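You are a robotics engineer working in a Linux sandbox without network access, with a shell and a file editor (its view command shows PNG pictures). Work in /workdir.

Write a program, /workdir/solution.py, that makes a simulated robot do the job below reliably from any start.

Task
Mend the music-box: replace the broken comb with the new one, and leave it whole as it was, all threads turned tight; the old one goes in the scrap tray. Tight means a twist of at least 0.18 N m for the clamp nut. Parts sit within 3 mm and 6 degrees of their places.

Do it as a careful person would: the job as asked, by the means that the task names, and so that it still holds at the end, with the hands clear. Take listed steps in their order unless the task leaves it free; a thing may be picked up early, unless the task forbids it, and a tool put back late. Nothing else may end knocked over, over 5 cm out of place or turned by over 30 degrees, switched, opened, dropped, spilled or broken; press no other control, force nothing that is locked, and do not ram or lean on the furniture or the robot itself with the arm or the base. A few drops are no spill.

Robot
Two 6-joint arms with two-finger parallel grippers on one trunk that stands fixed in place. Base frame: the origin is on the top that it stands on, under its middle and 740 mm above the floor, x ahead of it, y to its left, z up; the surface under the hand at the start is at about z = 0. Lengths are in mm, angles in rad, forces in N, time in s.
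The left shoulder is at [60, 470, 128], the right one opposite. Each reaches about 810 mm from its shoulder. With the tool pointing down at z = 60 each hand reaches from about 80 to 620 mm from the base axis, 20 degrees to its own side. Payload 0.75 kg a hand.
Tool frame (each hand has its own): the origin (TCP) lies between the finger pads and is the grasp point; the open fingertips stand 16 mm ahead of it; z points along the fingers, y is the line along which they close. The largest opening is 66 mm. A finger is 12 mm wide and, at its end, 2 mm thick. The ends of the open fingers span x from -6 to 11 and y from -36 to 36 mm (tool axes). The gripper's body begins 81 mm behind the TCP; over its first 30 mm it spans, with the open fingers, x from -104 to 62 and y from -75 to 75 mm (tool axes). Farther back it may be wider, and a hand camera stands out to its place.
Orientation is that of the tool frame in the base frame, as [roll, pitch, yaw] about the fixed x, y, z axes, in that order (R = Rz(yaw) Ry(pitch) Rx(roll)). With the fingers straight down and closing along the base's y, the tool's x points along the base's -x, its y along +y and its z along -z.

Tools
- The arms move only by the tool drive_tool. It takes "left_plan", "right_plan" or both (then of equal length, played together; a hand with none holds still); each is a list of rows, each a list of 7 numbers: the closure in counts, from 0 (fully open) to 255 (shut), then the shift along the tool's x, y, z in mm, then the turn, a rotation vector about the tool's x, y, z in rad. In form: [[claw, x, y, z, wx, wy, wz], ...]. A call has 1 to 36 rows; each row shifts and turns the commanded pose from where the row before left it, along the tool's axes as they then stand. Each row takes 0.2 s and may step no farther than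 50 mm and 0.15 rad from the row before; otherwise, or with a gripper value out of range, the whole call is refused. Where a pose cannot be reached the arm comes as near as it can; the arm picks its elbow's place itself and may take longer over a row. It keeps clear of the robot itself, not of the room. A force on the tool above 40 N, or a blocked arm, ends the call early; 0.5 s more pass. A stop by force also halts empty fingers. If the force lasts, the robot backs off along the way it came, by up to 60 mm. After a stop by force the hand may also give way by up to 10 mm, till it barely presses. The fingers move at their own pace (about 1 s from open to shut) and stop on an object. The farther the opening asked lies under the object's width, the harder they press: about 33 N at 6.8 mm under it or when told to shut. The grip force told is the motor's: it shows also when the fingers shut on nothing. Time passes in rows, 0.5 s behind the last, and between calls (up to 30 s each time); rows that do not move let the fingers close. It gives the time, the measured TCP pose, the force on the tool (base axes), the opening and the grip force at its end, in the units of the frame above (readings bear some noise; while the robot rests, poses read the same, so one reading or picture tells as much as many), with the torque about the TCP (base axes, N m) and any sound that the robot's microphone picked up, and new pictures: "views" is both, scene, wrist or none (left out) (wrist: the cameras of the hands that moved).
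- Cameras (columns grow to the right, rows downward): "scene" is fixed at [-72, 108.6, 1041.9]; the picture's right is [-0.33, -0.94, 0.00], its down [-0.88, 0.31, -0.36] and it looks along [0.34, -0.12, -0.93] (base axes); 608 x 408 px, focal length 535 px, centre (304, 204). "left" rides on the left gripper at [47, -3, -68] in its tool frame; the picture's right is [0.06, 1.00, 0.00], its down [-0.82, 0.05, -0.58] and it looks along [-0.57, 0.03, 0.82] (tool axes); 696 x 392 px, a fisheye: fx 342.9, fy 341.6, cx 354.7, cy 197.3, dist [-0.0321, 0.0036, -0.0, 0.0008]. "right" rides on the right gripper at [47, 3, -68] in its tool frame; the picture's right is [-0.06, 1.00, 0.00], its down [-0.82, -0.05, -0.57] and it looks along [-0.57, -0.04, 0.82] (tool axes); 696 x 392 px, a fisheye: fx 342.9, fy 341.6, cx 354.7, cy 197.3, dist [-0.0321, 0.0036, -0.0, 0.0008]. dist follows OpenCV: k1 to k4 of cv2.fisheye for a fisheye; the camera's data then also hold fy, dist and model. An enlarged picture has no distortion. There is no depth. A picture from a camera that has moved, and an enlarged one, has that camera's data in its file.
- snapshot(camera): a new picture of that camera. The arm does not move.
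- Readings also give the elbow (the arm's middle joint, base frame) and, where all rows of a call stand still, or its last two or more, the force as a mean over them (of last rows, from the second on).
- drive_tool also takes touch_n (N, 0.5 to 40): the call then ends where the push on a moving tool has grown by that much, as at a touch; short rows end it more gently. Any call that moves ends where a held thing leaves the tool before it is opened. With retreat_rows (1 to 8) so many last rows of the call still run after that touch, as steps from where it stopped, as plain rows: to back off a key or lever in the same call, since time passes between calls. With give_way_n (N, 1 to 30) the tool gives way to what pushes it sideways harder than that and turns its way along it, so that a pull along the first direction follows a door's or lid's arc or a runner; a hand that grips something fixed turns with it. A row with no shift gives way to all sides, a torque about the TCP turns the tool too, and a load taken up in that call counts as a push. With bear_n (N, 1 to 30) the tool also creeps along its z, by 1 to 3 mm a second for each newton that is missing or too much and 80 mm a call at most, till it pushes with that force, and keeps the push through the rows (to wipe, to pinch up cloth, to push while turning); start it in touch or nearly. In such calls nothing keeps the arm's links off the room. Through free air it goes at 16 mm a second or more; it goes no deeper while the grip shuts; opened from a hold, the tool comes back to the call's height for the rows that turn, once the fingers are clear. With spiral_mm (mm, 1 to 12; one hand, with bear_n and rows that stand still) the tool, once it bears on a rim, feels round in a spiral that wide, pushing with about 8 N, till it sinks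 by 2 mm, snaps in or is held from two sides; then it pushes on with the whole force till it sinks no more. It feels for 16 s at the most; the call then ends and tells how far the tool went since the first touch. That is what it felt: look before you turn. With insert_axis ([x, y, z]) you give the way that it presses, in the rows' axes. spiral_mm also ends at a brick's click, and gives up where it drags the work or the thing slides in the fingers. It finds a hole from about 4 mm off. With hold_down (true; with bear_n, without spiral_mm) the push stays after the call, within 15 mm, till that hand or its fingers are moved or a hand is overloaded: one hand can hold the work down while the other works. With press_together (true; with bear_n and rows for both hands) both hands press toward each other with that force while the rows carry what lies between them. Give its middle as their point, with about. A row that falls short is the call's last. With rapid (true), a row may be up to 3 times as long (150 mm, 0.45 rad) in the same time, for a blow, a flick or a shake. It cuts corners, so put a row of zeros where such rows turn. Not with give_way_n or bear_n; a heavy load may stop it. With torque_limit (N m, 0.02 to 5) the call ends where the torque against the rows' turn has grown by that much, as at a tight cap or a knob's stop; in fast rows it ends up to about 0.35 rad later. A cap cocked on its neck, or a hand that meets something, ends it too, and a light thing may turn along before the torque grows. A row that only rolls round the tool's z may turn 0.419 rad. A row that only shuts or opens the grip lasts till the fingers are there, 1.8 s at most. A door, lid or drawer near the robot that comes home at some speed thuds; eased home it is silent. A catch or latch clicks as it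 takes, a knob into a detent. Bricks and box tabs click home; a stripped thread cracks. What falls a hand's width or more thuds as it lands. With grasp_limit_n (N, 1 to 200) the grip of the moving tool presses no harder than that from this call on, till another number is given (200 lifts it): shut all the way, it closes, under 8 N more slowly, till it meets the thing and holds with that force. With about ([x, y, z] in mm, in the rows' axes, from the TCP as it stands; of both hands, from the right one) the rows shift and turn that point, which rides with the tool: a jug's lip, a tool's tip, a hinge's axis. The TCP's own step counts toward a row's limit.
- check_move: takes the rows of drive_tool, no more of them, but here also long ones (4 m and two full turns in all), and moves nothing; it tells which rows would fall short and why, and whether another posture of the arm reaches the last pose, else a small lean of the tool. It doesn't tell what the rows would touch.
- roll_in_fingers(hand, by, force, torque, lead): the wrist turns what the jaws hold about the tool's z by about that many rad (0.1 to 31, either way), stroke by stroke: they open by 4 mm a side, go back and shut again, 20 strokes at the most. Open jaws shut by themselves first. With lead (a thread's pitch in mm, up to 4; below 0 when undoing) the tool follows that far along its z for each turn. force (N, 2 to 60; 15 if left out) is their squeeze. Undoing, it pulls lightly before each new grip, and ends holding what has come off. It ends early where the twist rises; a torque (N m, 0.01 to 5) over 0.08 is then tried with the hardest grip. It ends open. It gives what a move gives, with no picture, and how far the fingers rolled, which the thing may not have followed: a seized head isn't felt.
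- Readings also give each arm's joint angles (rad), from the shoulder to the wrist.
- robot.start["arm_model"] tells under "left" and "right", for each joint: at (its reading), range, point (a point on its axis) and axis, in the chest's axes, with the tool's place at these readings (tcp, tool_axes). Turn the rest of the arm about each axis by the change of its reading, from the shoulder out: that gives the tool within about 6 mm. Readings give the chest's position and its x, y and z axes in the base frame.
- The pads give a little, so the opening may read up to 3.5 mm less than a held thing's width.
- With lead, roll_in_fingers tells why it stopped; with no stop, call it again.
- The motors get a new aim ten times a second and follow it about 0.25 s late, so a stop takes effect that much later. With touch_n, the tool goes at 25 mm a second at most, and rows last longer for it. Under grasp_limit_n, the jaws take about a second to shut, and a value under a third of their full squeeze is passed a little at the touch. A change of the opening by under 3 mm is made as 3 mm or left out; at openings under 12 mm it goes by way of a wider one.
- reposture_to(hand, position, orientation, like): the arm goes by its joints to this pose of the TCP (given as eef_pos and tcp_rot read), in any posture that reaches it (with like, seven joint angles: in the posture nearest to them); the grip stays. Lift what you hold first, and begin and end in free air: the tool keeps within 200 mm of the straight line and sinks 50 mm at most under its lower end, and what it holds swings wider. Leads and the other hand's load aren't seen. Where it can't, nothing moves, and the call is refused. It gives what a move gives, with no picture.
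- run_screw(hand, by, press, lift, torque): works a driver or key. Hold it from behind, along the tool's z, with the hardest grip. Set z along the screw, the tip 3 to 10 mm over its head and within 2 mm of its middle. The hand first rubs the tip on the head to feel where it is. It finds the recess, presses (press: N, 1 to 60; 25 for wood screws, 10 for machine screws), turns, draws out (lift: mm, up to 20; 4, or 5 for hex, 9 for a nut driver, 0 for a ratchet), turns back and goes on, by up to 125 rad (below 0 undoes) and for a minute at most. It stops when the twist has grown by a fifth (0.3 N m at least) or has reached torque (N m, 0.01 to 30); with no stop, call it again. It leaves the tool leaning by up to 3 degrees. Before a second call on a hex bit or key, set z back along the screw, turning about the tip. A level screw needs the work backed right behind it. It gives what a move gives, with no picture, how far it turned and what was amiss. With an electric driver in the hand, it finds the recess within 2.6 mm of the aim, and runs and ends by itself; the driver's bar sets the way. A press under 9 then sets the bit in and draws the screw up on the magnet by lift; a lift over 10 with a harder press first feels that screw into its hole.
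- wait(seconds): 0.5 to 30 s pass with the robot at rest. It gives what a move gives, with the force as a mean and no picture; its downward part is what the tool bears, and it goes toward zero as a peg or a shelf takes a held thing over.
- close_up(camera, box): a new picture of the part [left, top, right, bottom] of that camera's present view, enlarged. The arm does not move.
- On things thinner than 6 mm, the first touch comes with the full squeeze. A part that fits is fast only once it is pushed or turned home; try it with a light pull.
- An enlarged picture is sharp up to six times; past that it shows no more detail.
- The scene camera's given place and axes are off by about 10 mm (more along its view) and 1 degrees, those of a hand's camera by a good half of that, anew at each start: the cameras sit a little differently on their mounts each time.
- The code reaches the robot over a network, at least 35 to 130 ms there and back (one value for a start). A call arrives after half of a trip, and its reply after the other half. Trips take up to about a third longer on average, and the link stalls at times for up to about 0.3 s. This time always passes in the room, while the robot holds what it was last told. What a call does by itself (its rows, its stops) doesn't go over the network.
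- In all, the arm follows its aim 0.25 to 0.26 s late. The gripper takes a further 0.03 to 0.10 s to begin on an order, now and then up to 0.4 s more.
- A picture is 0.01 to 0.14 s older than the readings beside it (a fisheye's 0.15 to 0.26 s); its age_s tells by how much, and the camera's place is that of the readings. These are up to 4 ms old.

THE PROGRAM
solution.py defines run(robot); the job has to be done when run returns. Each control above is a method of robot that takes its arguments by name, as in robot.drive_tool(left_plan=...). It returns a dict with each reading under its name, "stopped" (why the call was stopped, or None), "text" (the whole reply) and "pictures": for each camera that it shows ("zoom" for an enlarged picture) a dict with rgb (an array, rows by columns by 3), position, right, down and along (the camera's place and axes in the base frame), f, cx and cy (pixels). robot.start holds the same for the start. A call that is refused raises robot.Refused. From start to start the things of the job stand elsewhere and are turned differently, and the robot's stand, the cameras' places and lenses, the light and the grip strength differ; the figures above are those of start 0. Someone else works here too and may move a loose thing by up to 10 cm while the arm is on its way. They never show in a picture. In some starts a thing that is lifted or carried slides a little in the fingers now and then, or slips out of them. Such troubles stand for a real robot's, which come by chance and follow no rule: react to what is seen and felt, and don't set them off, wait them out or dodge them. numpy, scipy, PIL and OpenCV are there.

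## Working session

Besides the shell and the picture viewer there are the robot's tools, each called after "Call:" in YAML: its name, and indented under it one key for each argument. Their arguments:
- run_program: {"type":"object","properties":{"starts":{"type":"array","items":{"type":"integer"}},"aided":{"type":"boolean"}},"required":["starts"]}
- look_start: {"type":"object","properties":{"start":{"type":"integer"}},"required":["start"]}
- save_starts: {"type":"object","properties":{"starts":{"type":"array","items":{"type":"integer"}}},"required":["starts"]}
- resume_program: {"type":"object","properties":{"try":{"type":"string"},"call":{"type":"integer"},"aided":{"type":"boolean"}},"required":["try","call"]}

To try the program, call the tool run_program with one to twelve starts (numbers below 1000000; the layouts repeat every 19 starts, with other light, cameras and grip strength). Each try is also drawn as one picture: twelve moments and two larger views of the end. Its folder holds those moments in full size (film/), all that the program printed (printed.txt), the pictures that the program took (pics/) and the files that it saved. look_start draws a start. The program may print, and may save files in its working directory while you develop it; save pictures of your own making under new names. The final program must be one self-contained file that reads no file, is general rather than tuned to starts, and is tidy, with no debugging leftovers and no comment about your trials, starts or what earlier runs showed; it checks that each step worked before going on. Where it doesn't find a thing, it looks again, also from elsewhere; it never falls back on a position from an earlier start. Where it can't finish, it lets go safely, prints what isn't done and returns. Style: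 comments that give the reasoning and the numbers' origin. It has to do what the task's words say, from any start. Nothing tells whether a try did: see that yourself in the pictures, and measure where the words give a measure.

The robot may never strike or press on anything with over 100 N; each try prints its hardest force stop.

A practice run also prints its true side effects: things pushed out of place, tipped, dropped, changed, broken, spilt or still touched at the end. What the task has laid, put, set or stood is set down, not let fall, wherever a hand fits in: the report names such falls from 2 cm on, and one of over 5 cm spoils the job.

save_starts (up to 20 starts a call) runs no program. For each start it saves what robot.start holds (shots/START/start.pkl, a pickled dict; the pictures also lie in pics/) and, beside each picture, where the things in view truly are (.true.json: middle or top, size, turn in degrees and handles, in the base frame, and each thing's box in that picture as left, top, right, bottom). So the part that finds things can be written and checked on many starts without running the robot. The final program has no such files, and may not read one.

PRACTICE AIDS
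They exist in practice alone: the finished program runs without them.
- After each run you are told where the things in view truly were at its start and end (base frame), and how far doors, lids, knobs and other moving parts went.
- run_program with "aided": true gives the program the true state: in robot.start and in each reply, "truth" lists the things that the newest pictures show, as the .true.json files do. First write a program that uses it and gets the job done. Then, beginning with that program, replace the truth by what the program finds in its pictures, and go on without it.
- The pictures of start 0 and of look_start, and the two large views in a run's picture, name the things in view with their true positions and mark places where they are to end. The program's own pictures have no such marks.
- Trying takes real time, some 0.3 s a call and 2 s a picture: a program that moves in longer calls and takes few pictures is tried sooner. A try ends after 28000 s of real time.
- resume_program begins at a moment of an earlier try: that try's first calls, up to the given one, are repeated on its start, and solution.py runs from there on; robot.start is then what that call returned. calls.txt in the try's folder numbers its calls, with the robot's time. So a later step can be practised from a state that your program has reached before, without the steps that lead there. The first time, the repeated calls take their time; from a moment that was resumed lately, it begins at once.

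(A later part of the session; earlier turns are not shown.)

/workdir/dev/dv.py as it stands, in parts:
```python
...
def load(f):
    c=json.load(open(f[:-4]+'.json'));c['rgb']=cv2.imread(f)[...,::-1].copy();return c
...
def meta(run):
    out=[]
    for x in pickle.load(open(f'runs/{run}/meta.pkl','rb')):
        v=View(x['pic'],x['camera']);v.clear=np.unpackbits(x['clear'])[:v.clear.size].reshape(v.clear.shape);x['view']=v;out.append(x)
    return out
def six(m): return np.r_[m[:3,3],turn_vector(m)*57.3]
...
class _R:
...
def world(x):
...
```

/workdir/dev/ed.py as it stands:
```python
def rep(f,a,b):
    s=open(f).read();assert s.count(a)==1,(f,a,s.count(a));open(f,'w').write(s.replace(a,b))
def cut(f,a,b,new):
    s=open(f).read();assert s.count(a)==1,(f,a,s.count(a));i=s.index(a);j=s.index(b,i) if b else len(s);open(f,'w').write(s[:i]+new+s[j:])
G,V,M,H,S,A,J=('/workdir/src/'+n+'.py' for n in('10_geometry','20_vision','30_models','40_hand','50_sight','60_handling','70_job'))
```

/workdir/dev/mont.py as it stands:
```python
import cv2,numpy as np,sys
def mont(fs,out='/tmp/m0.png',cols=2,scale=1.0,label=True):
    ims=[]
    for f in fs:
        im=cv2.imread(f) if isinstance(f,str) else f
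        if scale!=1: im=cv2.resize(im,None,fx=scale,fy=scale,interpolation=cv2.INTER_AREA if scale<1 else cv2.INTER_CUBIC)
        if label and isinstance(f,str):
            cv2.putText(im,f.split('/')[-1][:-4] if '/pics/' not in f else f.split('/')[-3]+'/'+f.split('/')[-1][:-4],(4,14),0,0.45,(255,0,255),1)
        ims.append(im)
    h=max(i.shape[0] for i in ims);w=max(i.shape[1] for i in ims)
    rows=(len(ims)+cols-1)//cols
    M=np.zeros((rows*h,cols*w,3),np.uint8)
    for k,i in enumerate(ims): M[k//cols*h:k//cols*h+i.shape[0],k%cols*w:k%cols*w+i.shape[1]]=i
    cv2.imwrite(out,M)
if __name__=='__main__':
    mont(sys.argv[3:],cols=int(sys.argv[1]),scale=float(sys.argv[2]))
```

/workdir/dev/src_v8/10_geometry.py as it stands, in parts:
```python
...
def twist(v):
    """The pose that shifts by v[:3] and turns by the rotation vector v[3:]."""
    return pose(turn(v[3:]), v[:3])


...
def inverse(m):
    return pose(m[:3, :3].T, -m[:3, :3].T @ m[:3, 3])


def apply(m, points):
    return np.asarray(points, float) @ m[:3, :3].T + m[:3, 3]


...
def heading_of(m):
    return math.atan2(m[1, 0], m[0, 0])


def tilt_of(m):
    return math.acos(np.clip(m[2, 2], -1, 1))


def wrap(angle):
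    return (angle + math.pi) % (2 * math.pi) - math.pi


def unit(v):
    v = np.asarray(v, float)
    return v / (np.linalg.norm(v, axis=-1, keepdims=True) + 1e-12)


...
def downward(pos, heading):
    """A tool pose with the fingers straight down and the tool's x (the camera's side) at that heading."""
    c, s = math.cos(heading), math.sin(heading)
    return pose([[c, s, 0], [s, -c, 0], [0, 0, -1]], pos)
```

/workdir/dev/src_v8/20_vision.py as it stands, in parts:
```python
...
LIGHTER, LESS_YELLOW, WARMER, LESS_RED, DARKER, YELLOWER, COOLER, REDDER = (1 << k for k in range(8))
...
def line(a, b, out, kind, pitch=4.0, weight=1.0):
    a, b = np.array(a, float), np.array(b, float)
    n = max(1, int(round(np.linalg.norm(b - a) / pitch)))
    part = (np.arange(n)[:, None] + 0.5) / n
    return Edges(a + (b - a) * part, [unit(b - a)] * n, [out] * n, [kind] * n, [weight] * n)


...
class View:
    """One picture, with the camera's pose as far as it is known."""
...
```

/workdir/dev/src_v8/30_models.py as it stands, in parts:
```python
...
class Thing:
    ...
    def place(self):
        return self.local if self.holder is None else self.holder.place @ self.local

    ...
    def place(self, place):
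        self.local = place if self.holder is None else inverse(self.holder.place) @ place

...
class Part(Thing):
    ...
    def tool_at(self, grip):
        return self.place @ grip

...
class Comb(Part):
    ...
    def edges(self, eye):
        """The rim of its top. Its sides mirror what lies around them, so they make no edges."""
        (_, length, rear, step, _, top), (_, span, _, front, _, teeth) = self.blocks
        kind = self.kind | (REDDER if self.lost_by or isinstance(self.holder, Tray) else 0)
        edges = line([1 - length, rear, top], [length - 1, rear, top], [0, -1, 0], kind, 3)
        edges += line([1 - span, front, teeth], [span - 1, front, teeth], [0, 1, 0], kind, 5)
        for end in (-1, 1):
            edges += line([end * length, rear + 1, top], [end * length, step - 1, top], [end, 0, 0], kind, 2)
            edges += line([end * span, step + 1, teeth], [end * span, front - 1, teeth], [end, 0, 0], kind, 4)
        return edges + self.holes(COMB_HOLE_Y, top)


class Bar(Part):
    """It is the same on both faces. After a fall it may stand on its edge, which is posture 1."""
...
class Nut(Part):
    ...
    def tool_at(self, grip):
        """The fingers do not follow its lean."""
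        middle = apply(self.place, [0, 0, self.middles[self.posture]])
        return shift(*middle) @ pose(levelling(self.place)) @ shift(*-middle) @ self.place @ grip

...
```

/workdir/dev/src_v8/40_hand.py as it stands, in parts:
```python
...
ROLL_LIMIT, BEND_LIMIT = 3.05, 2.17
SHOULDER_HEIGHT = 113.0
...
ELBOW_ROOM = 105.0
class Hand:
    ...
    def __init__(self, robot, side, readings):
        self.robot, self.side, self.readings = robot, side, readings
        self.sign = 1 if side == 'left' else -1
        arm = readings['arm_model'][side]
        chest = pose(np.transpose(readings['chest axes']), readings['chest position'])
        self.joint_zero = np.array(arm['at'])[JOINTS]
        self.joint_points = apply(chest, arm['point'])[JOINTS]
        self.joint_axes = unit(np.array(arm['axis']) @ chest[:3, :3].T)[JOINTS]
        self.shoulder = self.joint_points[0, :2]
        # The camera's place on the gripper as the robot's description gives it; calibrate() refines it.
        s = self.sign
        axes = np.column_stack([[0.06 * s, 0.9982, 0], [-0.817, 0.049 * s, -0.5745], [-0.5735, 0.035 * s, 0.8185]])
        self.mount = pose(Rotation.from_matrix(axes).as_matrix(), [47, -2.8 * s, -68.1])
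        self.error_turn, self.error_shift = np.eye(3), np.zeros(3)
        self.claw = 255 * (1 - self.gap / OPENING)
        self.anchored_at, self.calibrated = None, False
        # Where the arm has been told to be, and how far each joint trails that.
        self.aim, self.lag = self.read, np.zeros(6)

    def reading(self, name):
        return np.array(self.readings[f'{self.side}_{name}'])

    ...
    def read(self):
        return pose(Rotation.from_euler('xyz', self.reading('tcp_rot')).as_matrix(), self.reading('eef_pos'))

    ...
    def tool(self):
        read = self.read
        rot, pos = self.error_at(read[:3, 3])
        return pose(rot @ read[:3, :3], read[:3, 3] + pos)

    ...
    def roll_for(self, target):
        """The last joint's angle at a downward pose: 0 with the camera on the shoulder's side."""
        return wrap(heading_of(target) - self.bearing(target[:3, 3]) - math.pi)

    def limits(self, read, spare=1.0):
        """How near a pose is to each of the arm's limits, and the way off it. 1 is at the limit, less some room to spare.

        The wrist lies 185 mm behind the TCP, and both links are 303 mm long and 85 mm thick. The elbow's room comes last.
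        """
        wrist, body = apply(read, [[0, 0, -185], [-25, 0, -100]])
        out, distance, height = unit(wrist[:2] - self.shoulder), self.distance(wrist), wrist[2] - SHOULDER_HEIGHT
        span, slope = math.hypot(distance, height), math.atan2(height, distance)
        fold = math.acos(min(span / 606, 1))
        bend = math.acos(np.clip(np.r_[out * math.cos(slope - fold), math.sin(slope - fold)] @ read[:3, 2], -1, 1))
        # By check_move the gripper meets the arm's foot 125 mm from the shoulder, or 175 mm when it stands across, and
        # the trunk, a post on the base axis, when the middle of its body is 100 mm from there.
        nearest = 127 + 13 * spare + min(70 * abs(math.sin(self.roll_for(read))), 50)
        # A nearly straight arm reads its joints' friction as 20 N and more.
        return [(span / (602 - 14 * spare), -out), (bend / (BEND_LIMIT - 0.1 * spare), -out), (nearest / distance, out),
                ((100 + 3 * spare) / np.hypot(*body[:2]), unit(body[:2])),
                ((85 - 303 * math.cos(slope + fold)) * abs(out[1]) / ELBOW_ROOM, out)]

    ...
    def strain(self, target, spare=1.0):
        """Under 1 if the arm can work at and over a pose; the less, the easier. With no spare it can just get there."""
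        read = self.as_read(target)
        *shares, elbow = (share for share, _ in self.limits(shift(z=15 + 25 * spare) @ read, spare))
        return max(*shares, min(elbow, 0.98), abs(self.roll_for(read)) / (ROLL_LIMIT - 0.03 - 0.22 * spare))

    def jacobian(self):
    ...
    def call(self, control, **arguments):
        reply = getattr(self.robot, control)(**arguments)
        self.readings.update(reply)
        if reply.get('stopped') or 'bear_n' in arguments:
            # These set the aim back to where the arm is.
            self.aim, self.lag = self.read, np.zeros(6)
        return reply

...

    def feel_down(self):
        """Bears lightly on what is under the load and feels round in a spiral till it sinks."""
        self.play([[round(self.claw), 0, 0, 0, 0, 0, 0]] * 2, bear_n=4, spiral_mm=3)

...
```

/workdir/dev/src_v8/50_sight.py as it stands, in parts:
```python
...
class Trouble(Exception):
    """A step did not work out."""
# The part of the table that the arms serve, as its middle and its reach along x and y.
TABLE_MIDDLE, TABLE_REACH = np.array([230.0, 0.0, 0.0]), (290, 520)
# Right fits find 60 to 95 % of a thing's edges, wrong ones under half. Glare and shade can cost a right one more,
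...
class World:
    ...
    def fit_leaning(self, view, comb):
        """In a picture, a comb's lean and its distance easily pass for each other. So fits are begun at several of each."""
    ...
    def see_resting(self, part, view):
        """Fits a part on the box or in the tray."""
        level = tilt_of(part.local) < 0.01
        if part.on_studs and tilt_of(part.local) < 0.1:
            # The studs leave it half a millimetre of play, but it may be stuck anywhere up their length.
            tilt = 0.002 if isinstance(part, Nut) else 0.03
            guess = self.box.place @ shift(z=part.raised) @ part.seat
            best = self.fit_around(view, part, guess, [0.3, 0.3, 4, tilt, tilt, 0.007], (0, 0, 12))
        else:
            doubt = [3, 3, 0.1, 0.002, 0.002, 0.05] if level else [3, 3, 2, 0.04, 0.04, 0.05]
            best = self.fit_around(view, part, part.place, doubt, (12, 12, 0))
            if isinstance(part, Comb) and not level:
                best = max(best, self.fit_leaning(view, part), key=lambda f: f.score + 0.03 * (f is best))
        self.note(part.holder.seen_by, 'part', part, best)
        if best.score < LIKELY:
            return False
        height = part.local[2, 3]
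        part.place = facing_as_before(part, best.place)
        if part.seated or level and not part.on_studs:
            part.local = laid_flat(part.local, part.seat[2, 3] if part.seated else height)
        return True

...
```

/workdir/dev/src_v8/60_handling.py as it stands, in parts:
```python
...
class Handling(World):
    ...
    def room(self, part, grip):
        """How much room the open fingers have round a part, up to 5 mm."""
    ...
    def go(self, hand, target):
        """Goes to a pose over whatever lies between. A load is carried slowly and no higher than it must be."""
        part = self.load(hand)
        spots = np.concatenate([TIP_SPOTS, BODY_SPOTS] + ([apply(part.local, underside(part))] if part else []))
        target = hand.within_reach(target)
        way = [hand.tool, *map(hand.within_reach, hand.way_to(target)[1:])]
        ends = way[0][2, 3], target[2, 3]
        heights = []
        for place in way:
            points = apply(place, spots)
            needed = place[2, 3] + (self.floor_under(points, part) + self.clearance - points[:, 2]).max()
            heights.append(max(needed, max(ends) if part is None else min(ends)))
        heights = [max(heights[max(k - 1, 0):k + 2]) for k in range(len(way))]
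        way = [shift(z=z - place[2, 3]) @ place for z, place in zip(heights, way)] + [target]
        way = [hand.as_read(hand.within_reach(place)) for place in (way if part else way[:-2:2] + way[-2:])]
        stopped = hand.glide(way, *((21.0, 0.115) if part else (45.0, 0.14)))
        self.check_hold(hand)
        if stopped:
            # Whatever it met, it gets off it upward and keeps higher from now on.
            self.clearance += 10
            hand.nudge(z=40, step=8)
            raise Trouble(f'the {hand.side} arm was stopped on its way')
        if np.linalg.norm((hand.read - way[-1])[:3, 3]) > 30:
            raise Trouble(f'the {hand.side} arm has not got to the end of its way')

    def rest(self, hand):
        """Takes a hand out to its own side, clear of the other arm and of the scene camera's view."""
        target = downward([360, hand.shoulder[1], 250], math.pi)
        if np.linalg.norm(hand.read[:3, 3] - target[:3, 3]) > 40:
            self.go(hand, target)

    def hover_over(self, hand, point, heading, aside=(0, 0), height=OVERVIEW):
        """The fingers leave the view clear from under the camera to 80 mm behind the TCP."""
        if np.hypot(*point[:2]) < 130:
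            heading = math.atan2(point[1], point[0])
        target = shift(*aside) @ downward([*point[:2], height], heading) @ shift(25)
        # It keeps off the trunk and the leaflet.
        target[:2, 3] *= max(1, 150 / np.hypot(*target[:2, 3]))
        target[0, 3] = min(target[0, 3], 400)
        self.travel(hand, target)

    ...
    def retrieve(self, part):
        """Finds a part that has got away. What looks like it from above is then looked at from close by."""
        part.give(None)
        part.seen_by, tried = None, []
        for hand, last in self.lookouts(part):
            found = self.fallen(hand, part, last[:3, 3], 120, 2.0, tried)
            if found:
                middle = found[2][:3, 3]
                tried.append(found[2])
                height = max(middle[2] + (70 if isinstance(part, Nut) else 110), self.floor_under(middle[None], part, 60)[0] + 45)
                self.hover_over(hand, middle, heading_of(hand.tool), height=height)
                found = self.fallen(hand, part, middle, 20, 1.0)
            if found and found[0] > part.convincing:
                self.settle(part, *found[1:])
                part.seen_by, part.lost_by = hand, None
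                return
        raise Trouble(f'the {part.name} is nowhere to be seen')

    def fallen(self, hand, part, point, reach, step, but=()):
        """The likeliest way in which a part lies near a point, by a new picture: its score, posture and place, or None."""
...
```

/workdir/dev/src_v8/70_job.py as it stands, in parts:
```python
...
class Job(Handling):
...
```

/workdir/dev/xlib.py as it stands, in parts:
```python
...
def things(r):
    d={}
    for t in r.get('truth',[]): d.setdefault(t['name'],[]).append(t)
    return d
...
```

View /tmp/a.png

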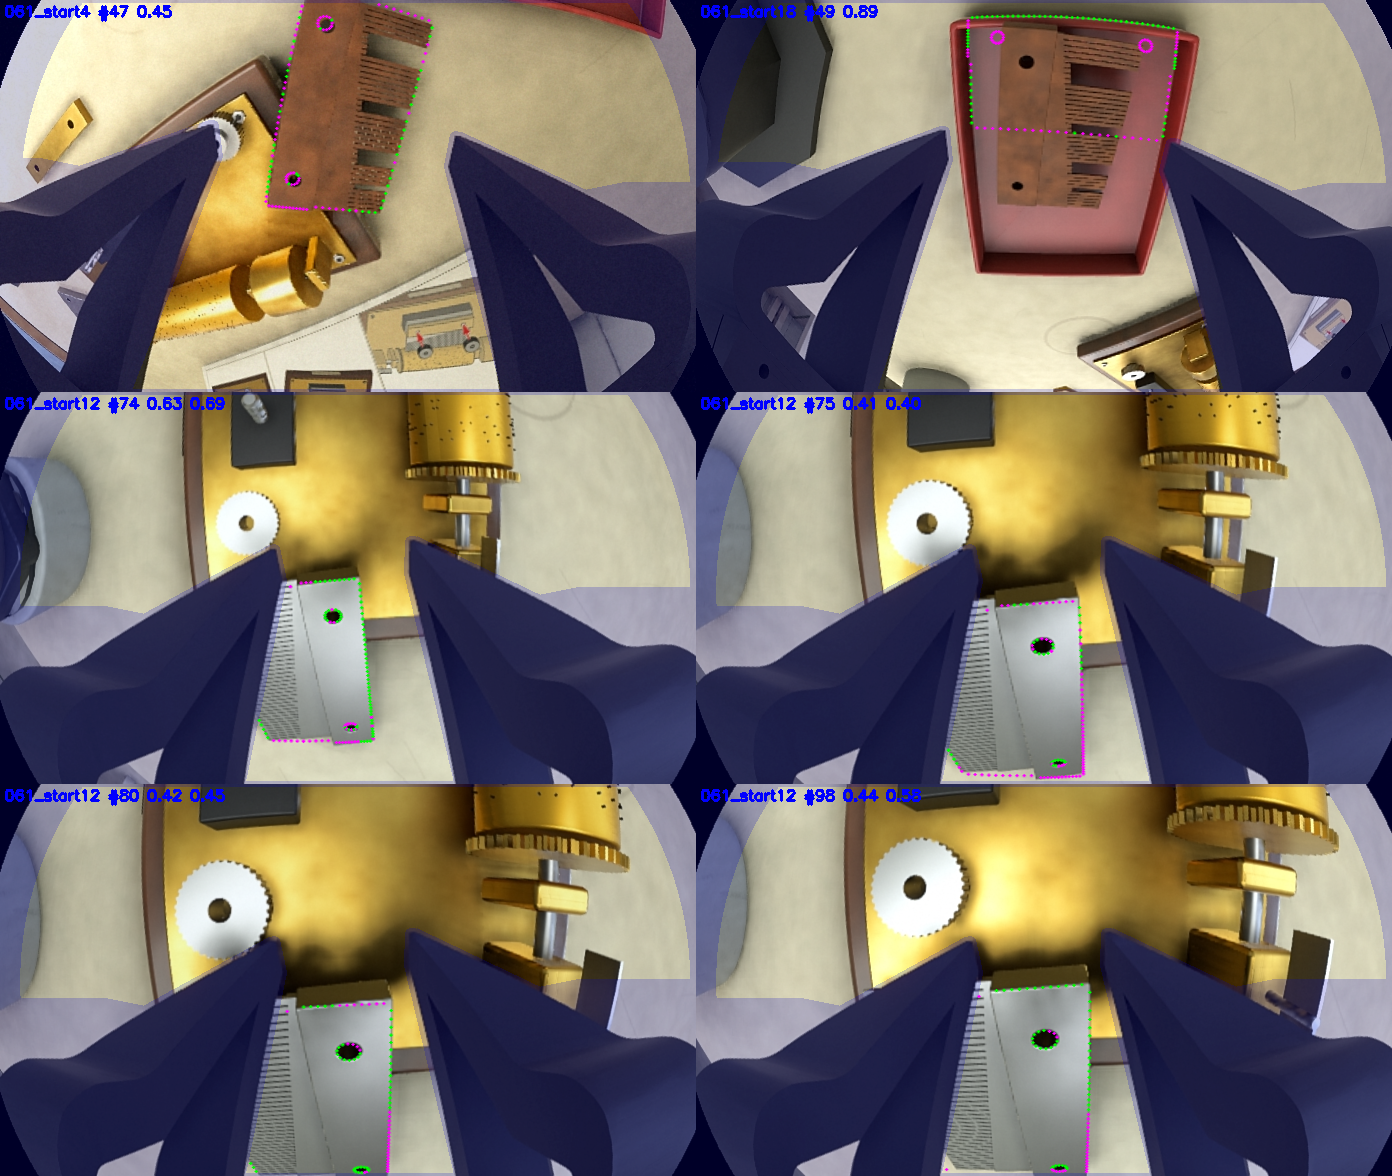

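```bash
cd /workdir && cat > /tmp/e.py <<'E'
exec(open('dev/ed.py').read())
rep(M,'''        kind = self.kind | (REDDER if self.lost_by or isinstance(self.holder, Tray) else 0)
        edges = line([1 - length, rear, top], [length - 1, rear, top], [0, -1, 0], kind, 3)
        edges += line([1 - span, front, teeth], [span - 1, front, teeth], [0, 1, 0], kind, 5)
        for end in (-1, 1):
            edges += line([end * length, rear + 1, top], [end * length, step - 1, top], [end, 0, 0], kind, 2)
            edges += line([end * span, step + 1, teeth], [end * span, front - 1, teeth], [end, 0, 0], kind, 4)
        return edges''','''        kind = self.kind | (REDDER if self.lost_by or isinstance(self.holder, Tray) else 0)
        edges = line([1 - length, rear, top], [length - 1, rear, top], [0, -1, 0], kind, 3)
        edges += line([1 - span, front, teeth], [span - 1, front, teeth], [0, 1, 0], kind, 5)
        for end in (-1, 1):
            edges += line([end * length, rear + 1, top], [end * length, step - 1, top], [end, 0, 0], kind, 2)
            edges += line([end * span, step + 1, teeth], [end * span, front - 1, teeth], [end, 0, 0], kind, 4)
        if isinstance(self.holder, Thing) and not self.on_studs:
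            # Leaning away from the lamp, it can be darker than what shows behind it.
            edges.kind[((eye - edges.points) * edges.out).sum(1) < 0] |= LIGHTER
        return edges''')
E
python /tmp/e.py; cat > dev/ln2.py <<'E'
exec(open('dev/dv.py').read())
run,idx,lo,hi=sys.argv[1],*map(int,sys.argv[2:5])
M=pickle.load(open(f'runs/{run}/meta.pkl','rb'));last=None
for k in range(lo,hi):
    x=M[k]
    if 'things' not in x or x['things'][idx][0] not in('box','tray'): continue
    c=[(p,s) for i,p,s in x['fits'] if i==idx]
    if not c: continue
    w=world(x);v=View(x['pic'],x['camera']);v.clear=np.unpackbits(x['clear'])[:v.clear.size].reshape(v.clear.shape)
    part=w.things[idx];bf=[p for i,p,s in x['fits'] if w.things[i] is part.holder]
    v.camera=part.holder.place@inverse(bf[0])@v.camera
    if last is not None and len(sys.argv)>5: part.local=last
    w.note=lambda h,tag,p,f:globals().update(F=f)
    w.see_resting(part,v);last=part.local;B=inverse(w.box.place@part.seat)
    print(k,f'{c[0][1]:.2f}',six(B@c[0][0]).round().astype(int),'->',f'{F.score:.2f}',six(B@F.place).round().astype(int))
E
python dev/ln2.py 061_start12 3 73 100 chain; python dev/ln2.py 059_start113 2 41 70 chain
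```

```text
73 0.78 [ 165  -11  -28  -27   11 -174] -> 0.78 [ 165  -11  -28  -27   11 -174]
74 0.69 [ 166  -11  -29  -26   10 -173] -> 0.71 [ 166  -11  -29  -26   10 -173]
75 0.40 [ 167  -11  -29  -26   11 -173] -> 0.63 [ 167  -11  -29  -26   11 -173]
77 0.45 [ 167  -11  -29  -26   11 -173] -> 0.74 [ 167  -11  -27  -25    4 -173]
78 0.43 [ 166  -11  -29  -27   12 -173] -> 0.67 [ 167  -11  -29  -26    9 -173]
79 0.41 [ 167  -11  -29  -26   11 -173] -> 0.65 [ 167  -10  -29  -25   10 -173]
80 0.45 [ 167  -11  -30  -26   11 -173] -> 0.67 [ 167  -10  -29  -25   11 -173]
82 0.57 [ 167  -11  -29  -26   12 -173] -> 0.64 [ 167  -11  -29  -26   12 -173]
83 0.47 [ 167  -11  -29  -26   12 -173] -> 0.65 [ 167  -11  -29  -26   12 -174]
84 0.39 [ 168  -11  -29  -25   11 -173] -> 0.64 [ 168  -11  -29  -26   11 -173]
85 0.80 [ 166  -11  -28  -27   13 -173] -> 0.79 [ 166  -11  -29  -27   12 -173]
86 0.65 [ 167  -11  -29  -26   11 -174] -> 0.62 [ 167  -11  -29  -26   11 -174]
87 0.37 [ 167  -11  -29  -26   12 -174] -> 0.65 [ 167  -11  -29  -26   11 -173]
88 0.81 [ 166  -11  -28  -26   13 -174] -> 0.81 [ 166  -11  -28  -26   13 -174]
89 0.64 [ 167  -11  -29  -25   10 -173] -> 0.63 [ 167  -11  -29  -25   10 -173]
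90 0.44 [ 173  -11  -28  -14    0 -175] -> 0.63 [ 168  -10  -29  -24   10 -173]
92 0.80 [ 166  -11  -28  -26   11 -174] -> 0.79 [ 167  -11  -29  -26   10 -174]
93 0.70 [ 168  -10  -29  -25   10 -173] -> 0.74 [ 168  -10  -29  -25   10 -173]
94 0.39 [ 168  -10  -29  -25   11 -173] -> 0.64 [ 168  -10  -29  -25   10 -173]
95 0.78 [ 167  -10  -28  -26   12 -173] -> 0.80 [ 167  -10  -28  -26   12 -173]
96 0.59 [ 168  -10  -29  -25   10 -173] -> 0.62 [ 168  -10  -29  -25   10 -173]
97 0.51 [ 167  -11  -27  -25    6 -173] -> 0.72 [ 167  -11  -27  -25    6 -173]
98 0.58 [ 167  -12  -26  -25    3 -173] -> 0.75 [ 167  -12  -26  -25    3 -173]
99 0.57 [ 167  -12  -26  -25    2 -173] -> 0.73 [ 167  -12  -26  -25    3 -173]
41 0.50 [-37  21  12  -1   9   1] -> 0.74 [-34  15  -3 -19   4   3]
42 0.45 [-40  18  12   0   7   3] -> 0.80 [-33  14  -7 -20   2   4]
43 0.49 [-42  17  11   2   6   3] -> 0.69 [-32  14  -7 -21   1   3]
44 0.49 [-42  16  11   2   6   3] -> 0.70 [-32  14  -7 -21   1   3]
45 0.48 [-42  17  10   4   7   3] -> 0.75 [-32  14  -8 -21   2   3]
46 0.51 [-41  17   9   4   6   3] -> 0.67 [-32  14  -9 -20   1   3]
47 0.50 [-41  16   8   4   6   3] -> 0.78 [-33  14  -8 -20   2   4]
52 0.63 [-33  14  -5 -18   3   4] -> 0.65 [-32  13  -7 -19   2   4]
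53 0.64 [-34  14  -5 -20   2   3] -> 0.64 [-33  13  -6 -20   1   4]
54 0.85 [-33  15  -6 -20   2   3] -> 0.85 [-33  14  -7 -20   1   3]
55 0.87 [-33  14  -7 -21   1   3] -> 0.88 [-33  14  -7 -21   1   3]
56 0.83 [-32  14  -8 -20   1   3] -> 0.84 [-32  14  -8 -20   1   3]
57 0.84 [-33  14  -8 -21   1   3] -> 0.85 [-33  14  -8 -21   1   3]
62 0.57 [-38  14   9 -18   9   4] -> 0.65 [-32  15  -9 -20   0   3]
63 0.67 [-43  16   9 -19   7   3] -> 0.70 [-36  14  -1 -20   4   3]
64 0.62 [-46  18   6 -20   5   2] -> 0.77 [-36  15  -4 -20   3   3]
65 0.66 [-46  17   6 -21   5   3] -> 0.78 [-35  15  -5 -21   2   3]
66 0.63 [-46  17   5 -20   5   3] -> 0.81 [-34  15  -5 -21   2   3]
67 0.63 [-47  18   4 -21   4   2] -> 0.85 [-34  15  -7 -21   1   3]
68 0.62 [-45  18   3 -21   4   2] -> 0.84 [-32  14  -8 -21   0   3]
69 0.63 [-45  18   2 -21   4   2] -> 0.83 [-32  14  -8 -21   0   3]
```

```bash
cd /workdir && timeout 560 python dev/cb.py | tail -3; python - <<'E'
import pickle
res=pickle.load(open('/tmp/cb_res.pkl','rb'))
for key,seen,close,ok,bad,s in sorted(res,key=lambda r:-(r[4][0][0] if r[4] else 0))[:14]: print(s)
E
```

```text
over 90 best right 76 right [0.52 0.72 0.81] wrong [0.55 0.61 0.91]
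close 65 best right 56 right [0.37 0.78 0.83] wrong [0.57 0.61 0.89]
119 s
048/15  65 new O 1.0 t0 |      --     | 0.91 p0 t 1 dz-1 [-35.   5.  -6.]
048/11  32 cla C 0.3 t1 |      --     | 0.89 p0 t 0 dz-77 [-63. -71. -82.]
048/11  31 cla O 1.0 t1 |      --     | 0.87 p0 t 5 dz-79 [-65. -68. -84.]
045/8  39 cla O 1.0 t0 | 0.89 p0 t 3 dz-3 | 0.85 p0 t12 dz+6 [1. 1. 1.]
045/11 120 new O 1.0 t19 |      --     | 0.84 p0 t16 dz+9 [ 12. -17.   4.]
045/3  27 cla O 1.0 t0 | 0.89 p0 t 5 dz-1 | 0.84 p0 t13 dz+6 [ 1. -0.  1.]
045/11 133 new O 1.0 t19 |      --     | 0.84 p0 t16 dz+11 [ 15. -27.   7.]
048/0 103 cla O 1.0 t0 | 0.88 p0 t 5 dz+3 | 0.83 p0 t14 dz+18 [10. -1. 13.]
048/15  90 cla O 1.0 t180 |      --     | 0.83 p0 t 2 dz-8 [  1. -34. -13.]
045/11 134 new C 1.0 t19 |      --     | 0.82 p0 t16 dz+11 [ 15. -22.   6.]
045/11 121 new C 1.0 t19 | 0.37 p0 t22 dz-24 | 0.81 p0 t17 dz+8 [  9. -12.   3.]
048/11  71 new O 0.2 t0 |      --     | 0.80 p0 t27 dz+50 [106. 258.  46.]
048/11  72 new C 0.1 t0 |      --     | 0.76 p0 t27 dz+50 [102. 259.  45.]
048/8  40 cla O 1.0 t90 | 0.58 p1 t 0 dz-1 | 0.73 p1 t 0 dz+1 [ -0.  26. -10.]
```

```bash
cd /workdir && cat > /tmp/e.py <<'E'
exec(open('dev/ed.py').read())
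rep(S,'''                best = max(best, self.fit_leaning(view, part), key=lambda f: f.score + 0.03 * (f is best))
''','''                other = self.fit_leaning(view, part)
                best = other if other.score > best.score + 0.03 and other.count > best.count + 4 else best
''')
rep(S,'''TABLE_MIDDLE, TABLE_REACH = np.array([230.0, 0.0, 0.0]), (290, 520)''','''TABLE_MIDDLE, TABLE_REACH = np.array([260.0, 0.0, 0.0]), (260, 520)''')
rep(A,'''        # It keeps off the trunk and the leaflet.
        target[:2, 3] *= max(1, 150 / np.hypot(*target[:2, 3]))
        target[0, 3] = min(target[0, 3], 400)
''','''        # It keeps in front of the trunk and off the leaflet.
        target[0, 3] = np.clip(target[0, 3], 40, 400)
        target[:2, 3] *= max(1, 150 / np.hypot(*target[:2, 3]))
''')
rep(A,'''[:3, 3]) > 30:
            raise Trouble(f'the {hand.side} arm has not''','''[:3, 3]) > 30:
            if part is None and hand.tool[2, 3] > 130:
                hand.unwind()
            raise Trouble(f'the {hand.side} arm has not''')
rep(A,'''        target = downward([360, hand.shoulder[1], 250], math.pi)
        if np.linalg.norm(hand.read[:3, 3] - target[:3, 3]) > 40:
            self.go(hand, target)
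''','''        if np.linalg.norm((hand.read - hand.resting)[:3, 3]) > 40:
            self.go(hand, hand.resting)
''')
rep(A,'''                self.hover_over(hand, middle, heading_of(hand.tool), height=height)
                found = self.fallen(hand, part, middle, 20, 1.0)
''','''                self.hover_over(hand, middle, heading_of(hand.tool), height=height)
                close = self.fallen(hand, part, middle, 20, 1.0)
                # Nothing else looks this much like a comb, and from close by it may not all be in the picture.
                if not (isinstance(part, Comb) and found[0] > 0.7) or close and close[0] > found[0] - 0.15:
                    found = close
''')
rep(H,'''        self.shoulder = self.joint_points[0, :2]
''','''        self.shoulder = self.joint_points[0, :2]
        self.resting, self.posture = downward([360, self.shoulder[1], 250], math.pi), self.reading('joint angles')
''')
rep(H,'''    def limits(self, read, spare=1.0):
        """How near a pose is to each of the arm's limits, and the way off it. 1 is at the limit, less some room to spare.

        The wrist lies 185 mm behind the TCP, and both links are 303 mm long and 85 mm thick. The elbow's room comes last.
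        """
        wrist, body = apply(read, [[0, 0, -185], [-25, 0, -100]])
        out, distance, height = unit(wrist[:2] - self.shoulder), self.distance(wrist), wrist[2] - SHOULDER_HEIGHT
        span, slope = math.hypot(distance, height), math.atan2(height, distance)
        fold = math.acos(min(span / 606, 1))
        bend = math.acos(np.clip(np.r_[out * math.cos(slope - fold), math.sin(slope - fold)] @ read[:3, 2], -1, 1))
''','''    def links(self, read):
        """The upper arm and the forearm at a pose, as vectors. Both are 303 mm long, and end 185 mm behind the TCP."""
        reach = apply(read, [0, 0, -185]) - [*self.shoulder, SHOULDER_HEIGHT]
        up = unit(np.cross(np.cross(reach, [0, 0, 1]), reach)) * math.sqrt(max(303 ** 2 - reach @ reach / 4, 0))
        return reach / 2 + up, reach / 2 - up

    def limits(self, read, spare=1.0):
        """How near a pose is to each of the arm's limits, and the way off it. 1 is at the limit, less some room to spare.

        The links are 85 mm thick. The elbow's room comes last.
        """
        upper, fore = self.links(read)
        wrist, body = upper + fore, apply(read, [-25, 0, -100])
        out, distance, span = unit(wrist[:2]), np.hypot(*wrist[:2]), np.linalg.norm(wrist)
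        bend = math.acos(np.clip(unit(fore) @ read[:3, 2], -1, 1))
''')
rep(H,'''((85 - 303 * math.cos(slope + fold)) * abs(out[1]) / ELBOW_ROOM, out)]''','''((85 - upper[:2] @ out) * abs(out[1]) / ELBOW_ROOM, out)]''')
rep(H,'''        return max(*shares, min(elbow, 0.98), abs(self.roll_for(read)) / (ROLL_LIMIT - 0.03 - 0.22 * spare))
''','''        # A hand that leans across its arm has to roll farther, or less far, than an upright one.
        roll, (x, y, _) = self.roll_for(read), self.links(read)[1] @ read[:3, :3]
        roll = max(abs(roll), abs(roll + wrap(math.atan2(-y, -x) - roll)))
        return max(*shares, min(elbow, 0.98), roll / (ROLL_LIMIT - 0.03 - 0.22 * spare))
''')
rep(H,'''    def feel_down(self):
''','''    def unwind(self):
        """Takes an arm that has got stuck against one of its limits back to its rest, by its joints."""
        angles = Rotation.from_matrix(self.resting[:3, :3]).as_euler('xyz')
        self.call('reposture_to', hand=self.side, position=self.resting[:3, 3].tolist(), orientation=angles.tolist(),
                  like=self.posture.tolist())
        self.aim, self.lag = self.read, np.zeros(6)

    def feel_down(self):
''')
E
python /tmp/e.py; cat > /tmp/t.py <<'E'
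exec(open('dev/dv.py').read())
w=Job(_R());old={}
for f in sorted(glob.glob('/workdir/dev/src_v8/*.py')): exec(open(f).read(),old)
w0=old['Job'](_R());rng=np.random.default_rng(0);d=[];e=[]
for _ in range(2000):
    t=downward([rng.uniform(50,450),rng.uniform(-450,450),rng.uniform(20,250)],rng.uniform(-3.2,3.2))@twist([0,0,0,0,.04,0]);i=rng.integers(2)
    d.append(np.abs(np.array([a for a,_ in w.hands[i].limits(t)])-[a for a,_ in w0.hands[i].limits(t)])*(w0.hands[i].strain(t)<1.1))
    e.append((w.hands[i].strain(t)-w0.hands[i].strain(t))*(w0.hands[i].strain(t)<1.1))
print('limits diff',np.max(d,0),'strain diff',np.percentile(e,[0,50,99,100]))
# exact roll against the readings kept in checkpoints
for f in sorted(glob.glob('runs/061_*/cp_[3-6].pkl'))[:8]:
    st=pickle.load(open(f,'rb'))['st'];ww=Job(type('R',(),dict(start=st)))
    for h in ww.hands:
        x,y,_=h.links(h.read)[1]@h.read[:3,:3]
        if abs(h.roll_for(h.read))>.2: print(round(h.reading('joint angles')[6],3),round(h.roll_for(h.read),3),round(math.atan2(-y,-x),3),round(tilt_of(h.read@twist([0,0,0,math.pi,0,0])),2))
M=pickle.load(open('runs/061_start4/meta.pkl','rb'));x=M[72];w=world(x);h=w.left if hasattr(w,'left') else w.hands[0]
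a,b,_=h.links(x['read'])[1]@x['read'][:3,:3];print('stuck',h.roll_for(x['read']),math.atan2(-b,-a))
for hh in w.hands:
    for g in w.old.grips: print(hh.side,g[0,3],round(hh.strain(w.old.tool_at(g),0),2),[round(a,2) for a,_ in hh.limits(w.old.tool_at(g),0)],w.room(w.old,g))
E
python /tmp/t.py
```

```text
limits diff [0.   0.   0.   0.   0.13] strain diff [-0.  0.  0.  0.]
0.677 0.692 0.679 0.02
-0.946 -0.951 -0.946 0.05
-1.253 -1.316 -1.255 0.05
2.196 2.184 2.196 0.03
1.539 -1.559 -1.543 0.03
-0.506 -0.543 -0.508 0.07
0.764 0.726 0.762 0.05
stuck -2.9487210633362912 -3.050567999163082
left -62.7 0.61 [np.float64(0.6), 0.32, np.float64(0.4), np.float64(0.34), np.float64(-0.27)] -2.949952097373682
left 62.7 1.07 [np.float64(0.79), 0.4, np.float64(0.3), np.float64(0.32), np.float64(-0.79)] 5.0
right -62.7 1.13 [np.float64(1.13), 0.93, np.float64(0.26), np.float64(0.34), np.float64(-2.29)] -2.949952097373682
right 62.7 1.05 [np.float64(1.05), 0.96, np.float64(0.29), np.float64(0.32), np.float64(-1.94)] 5.0
```

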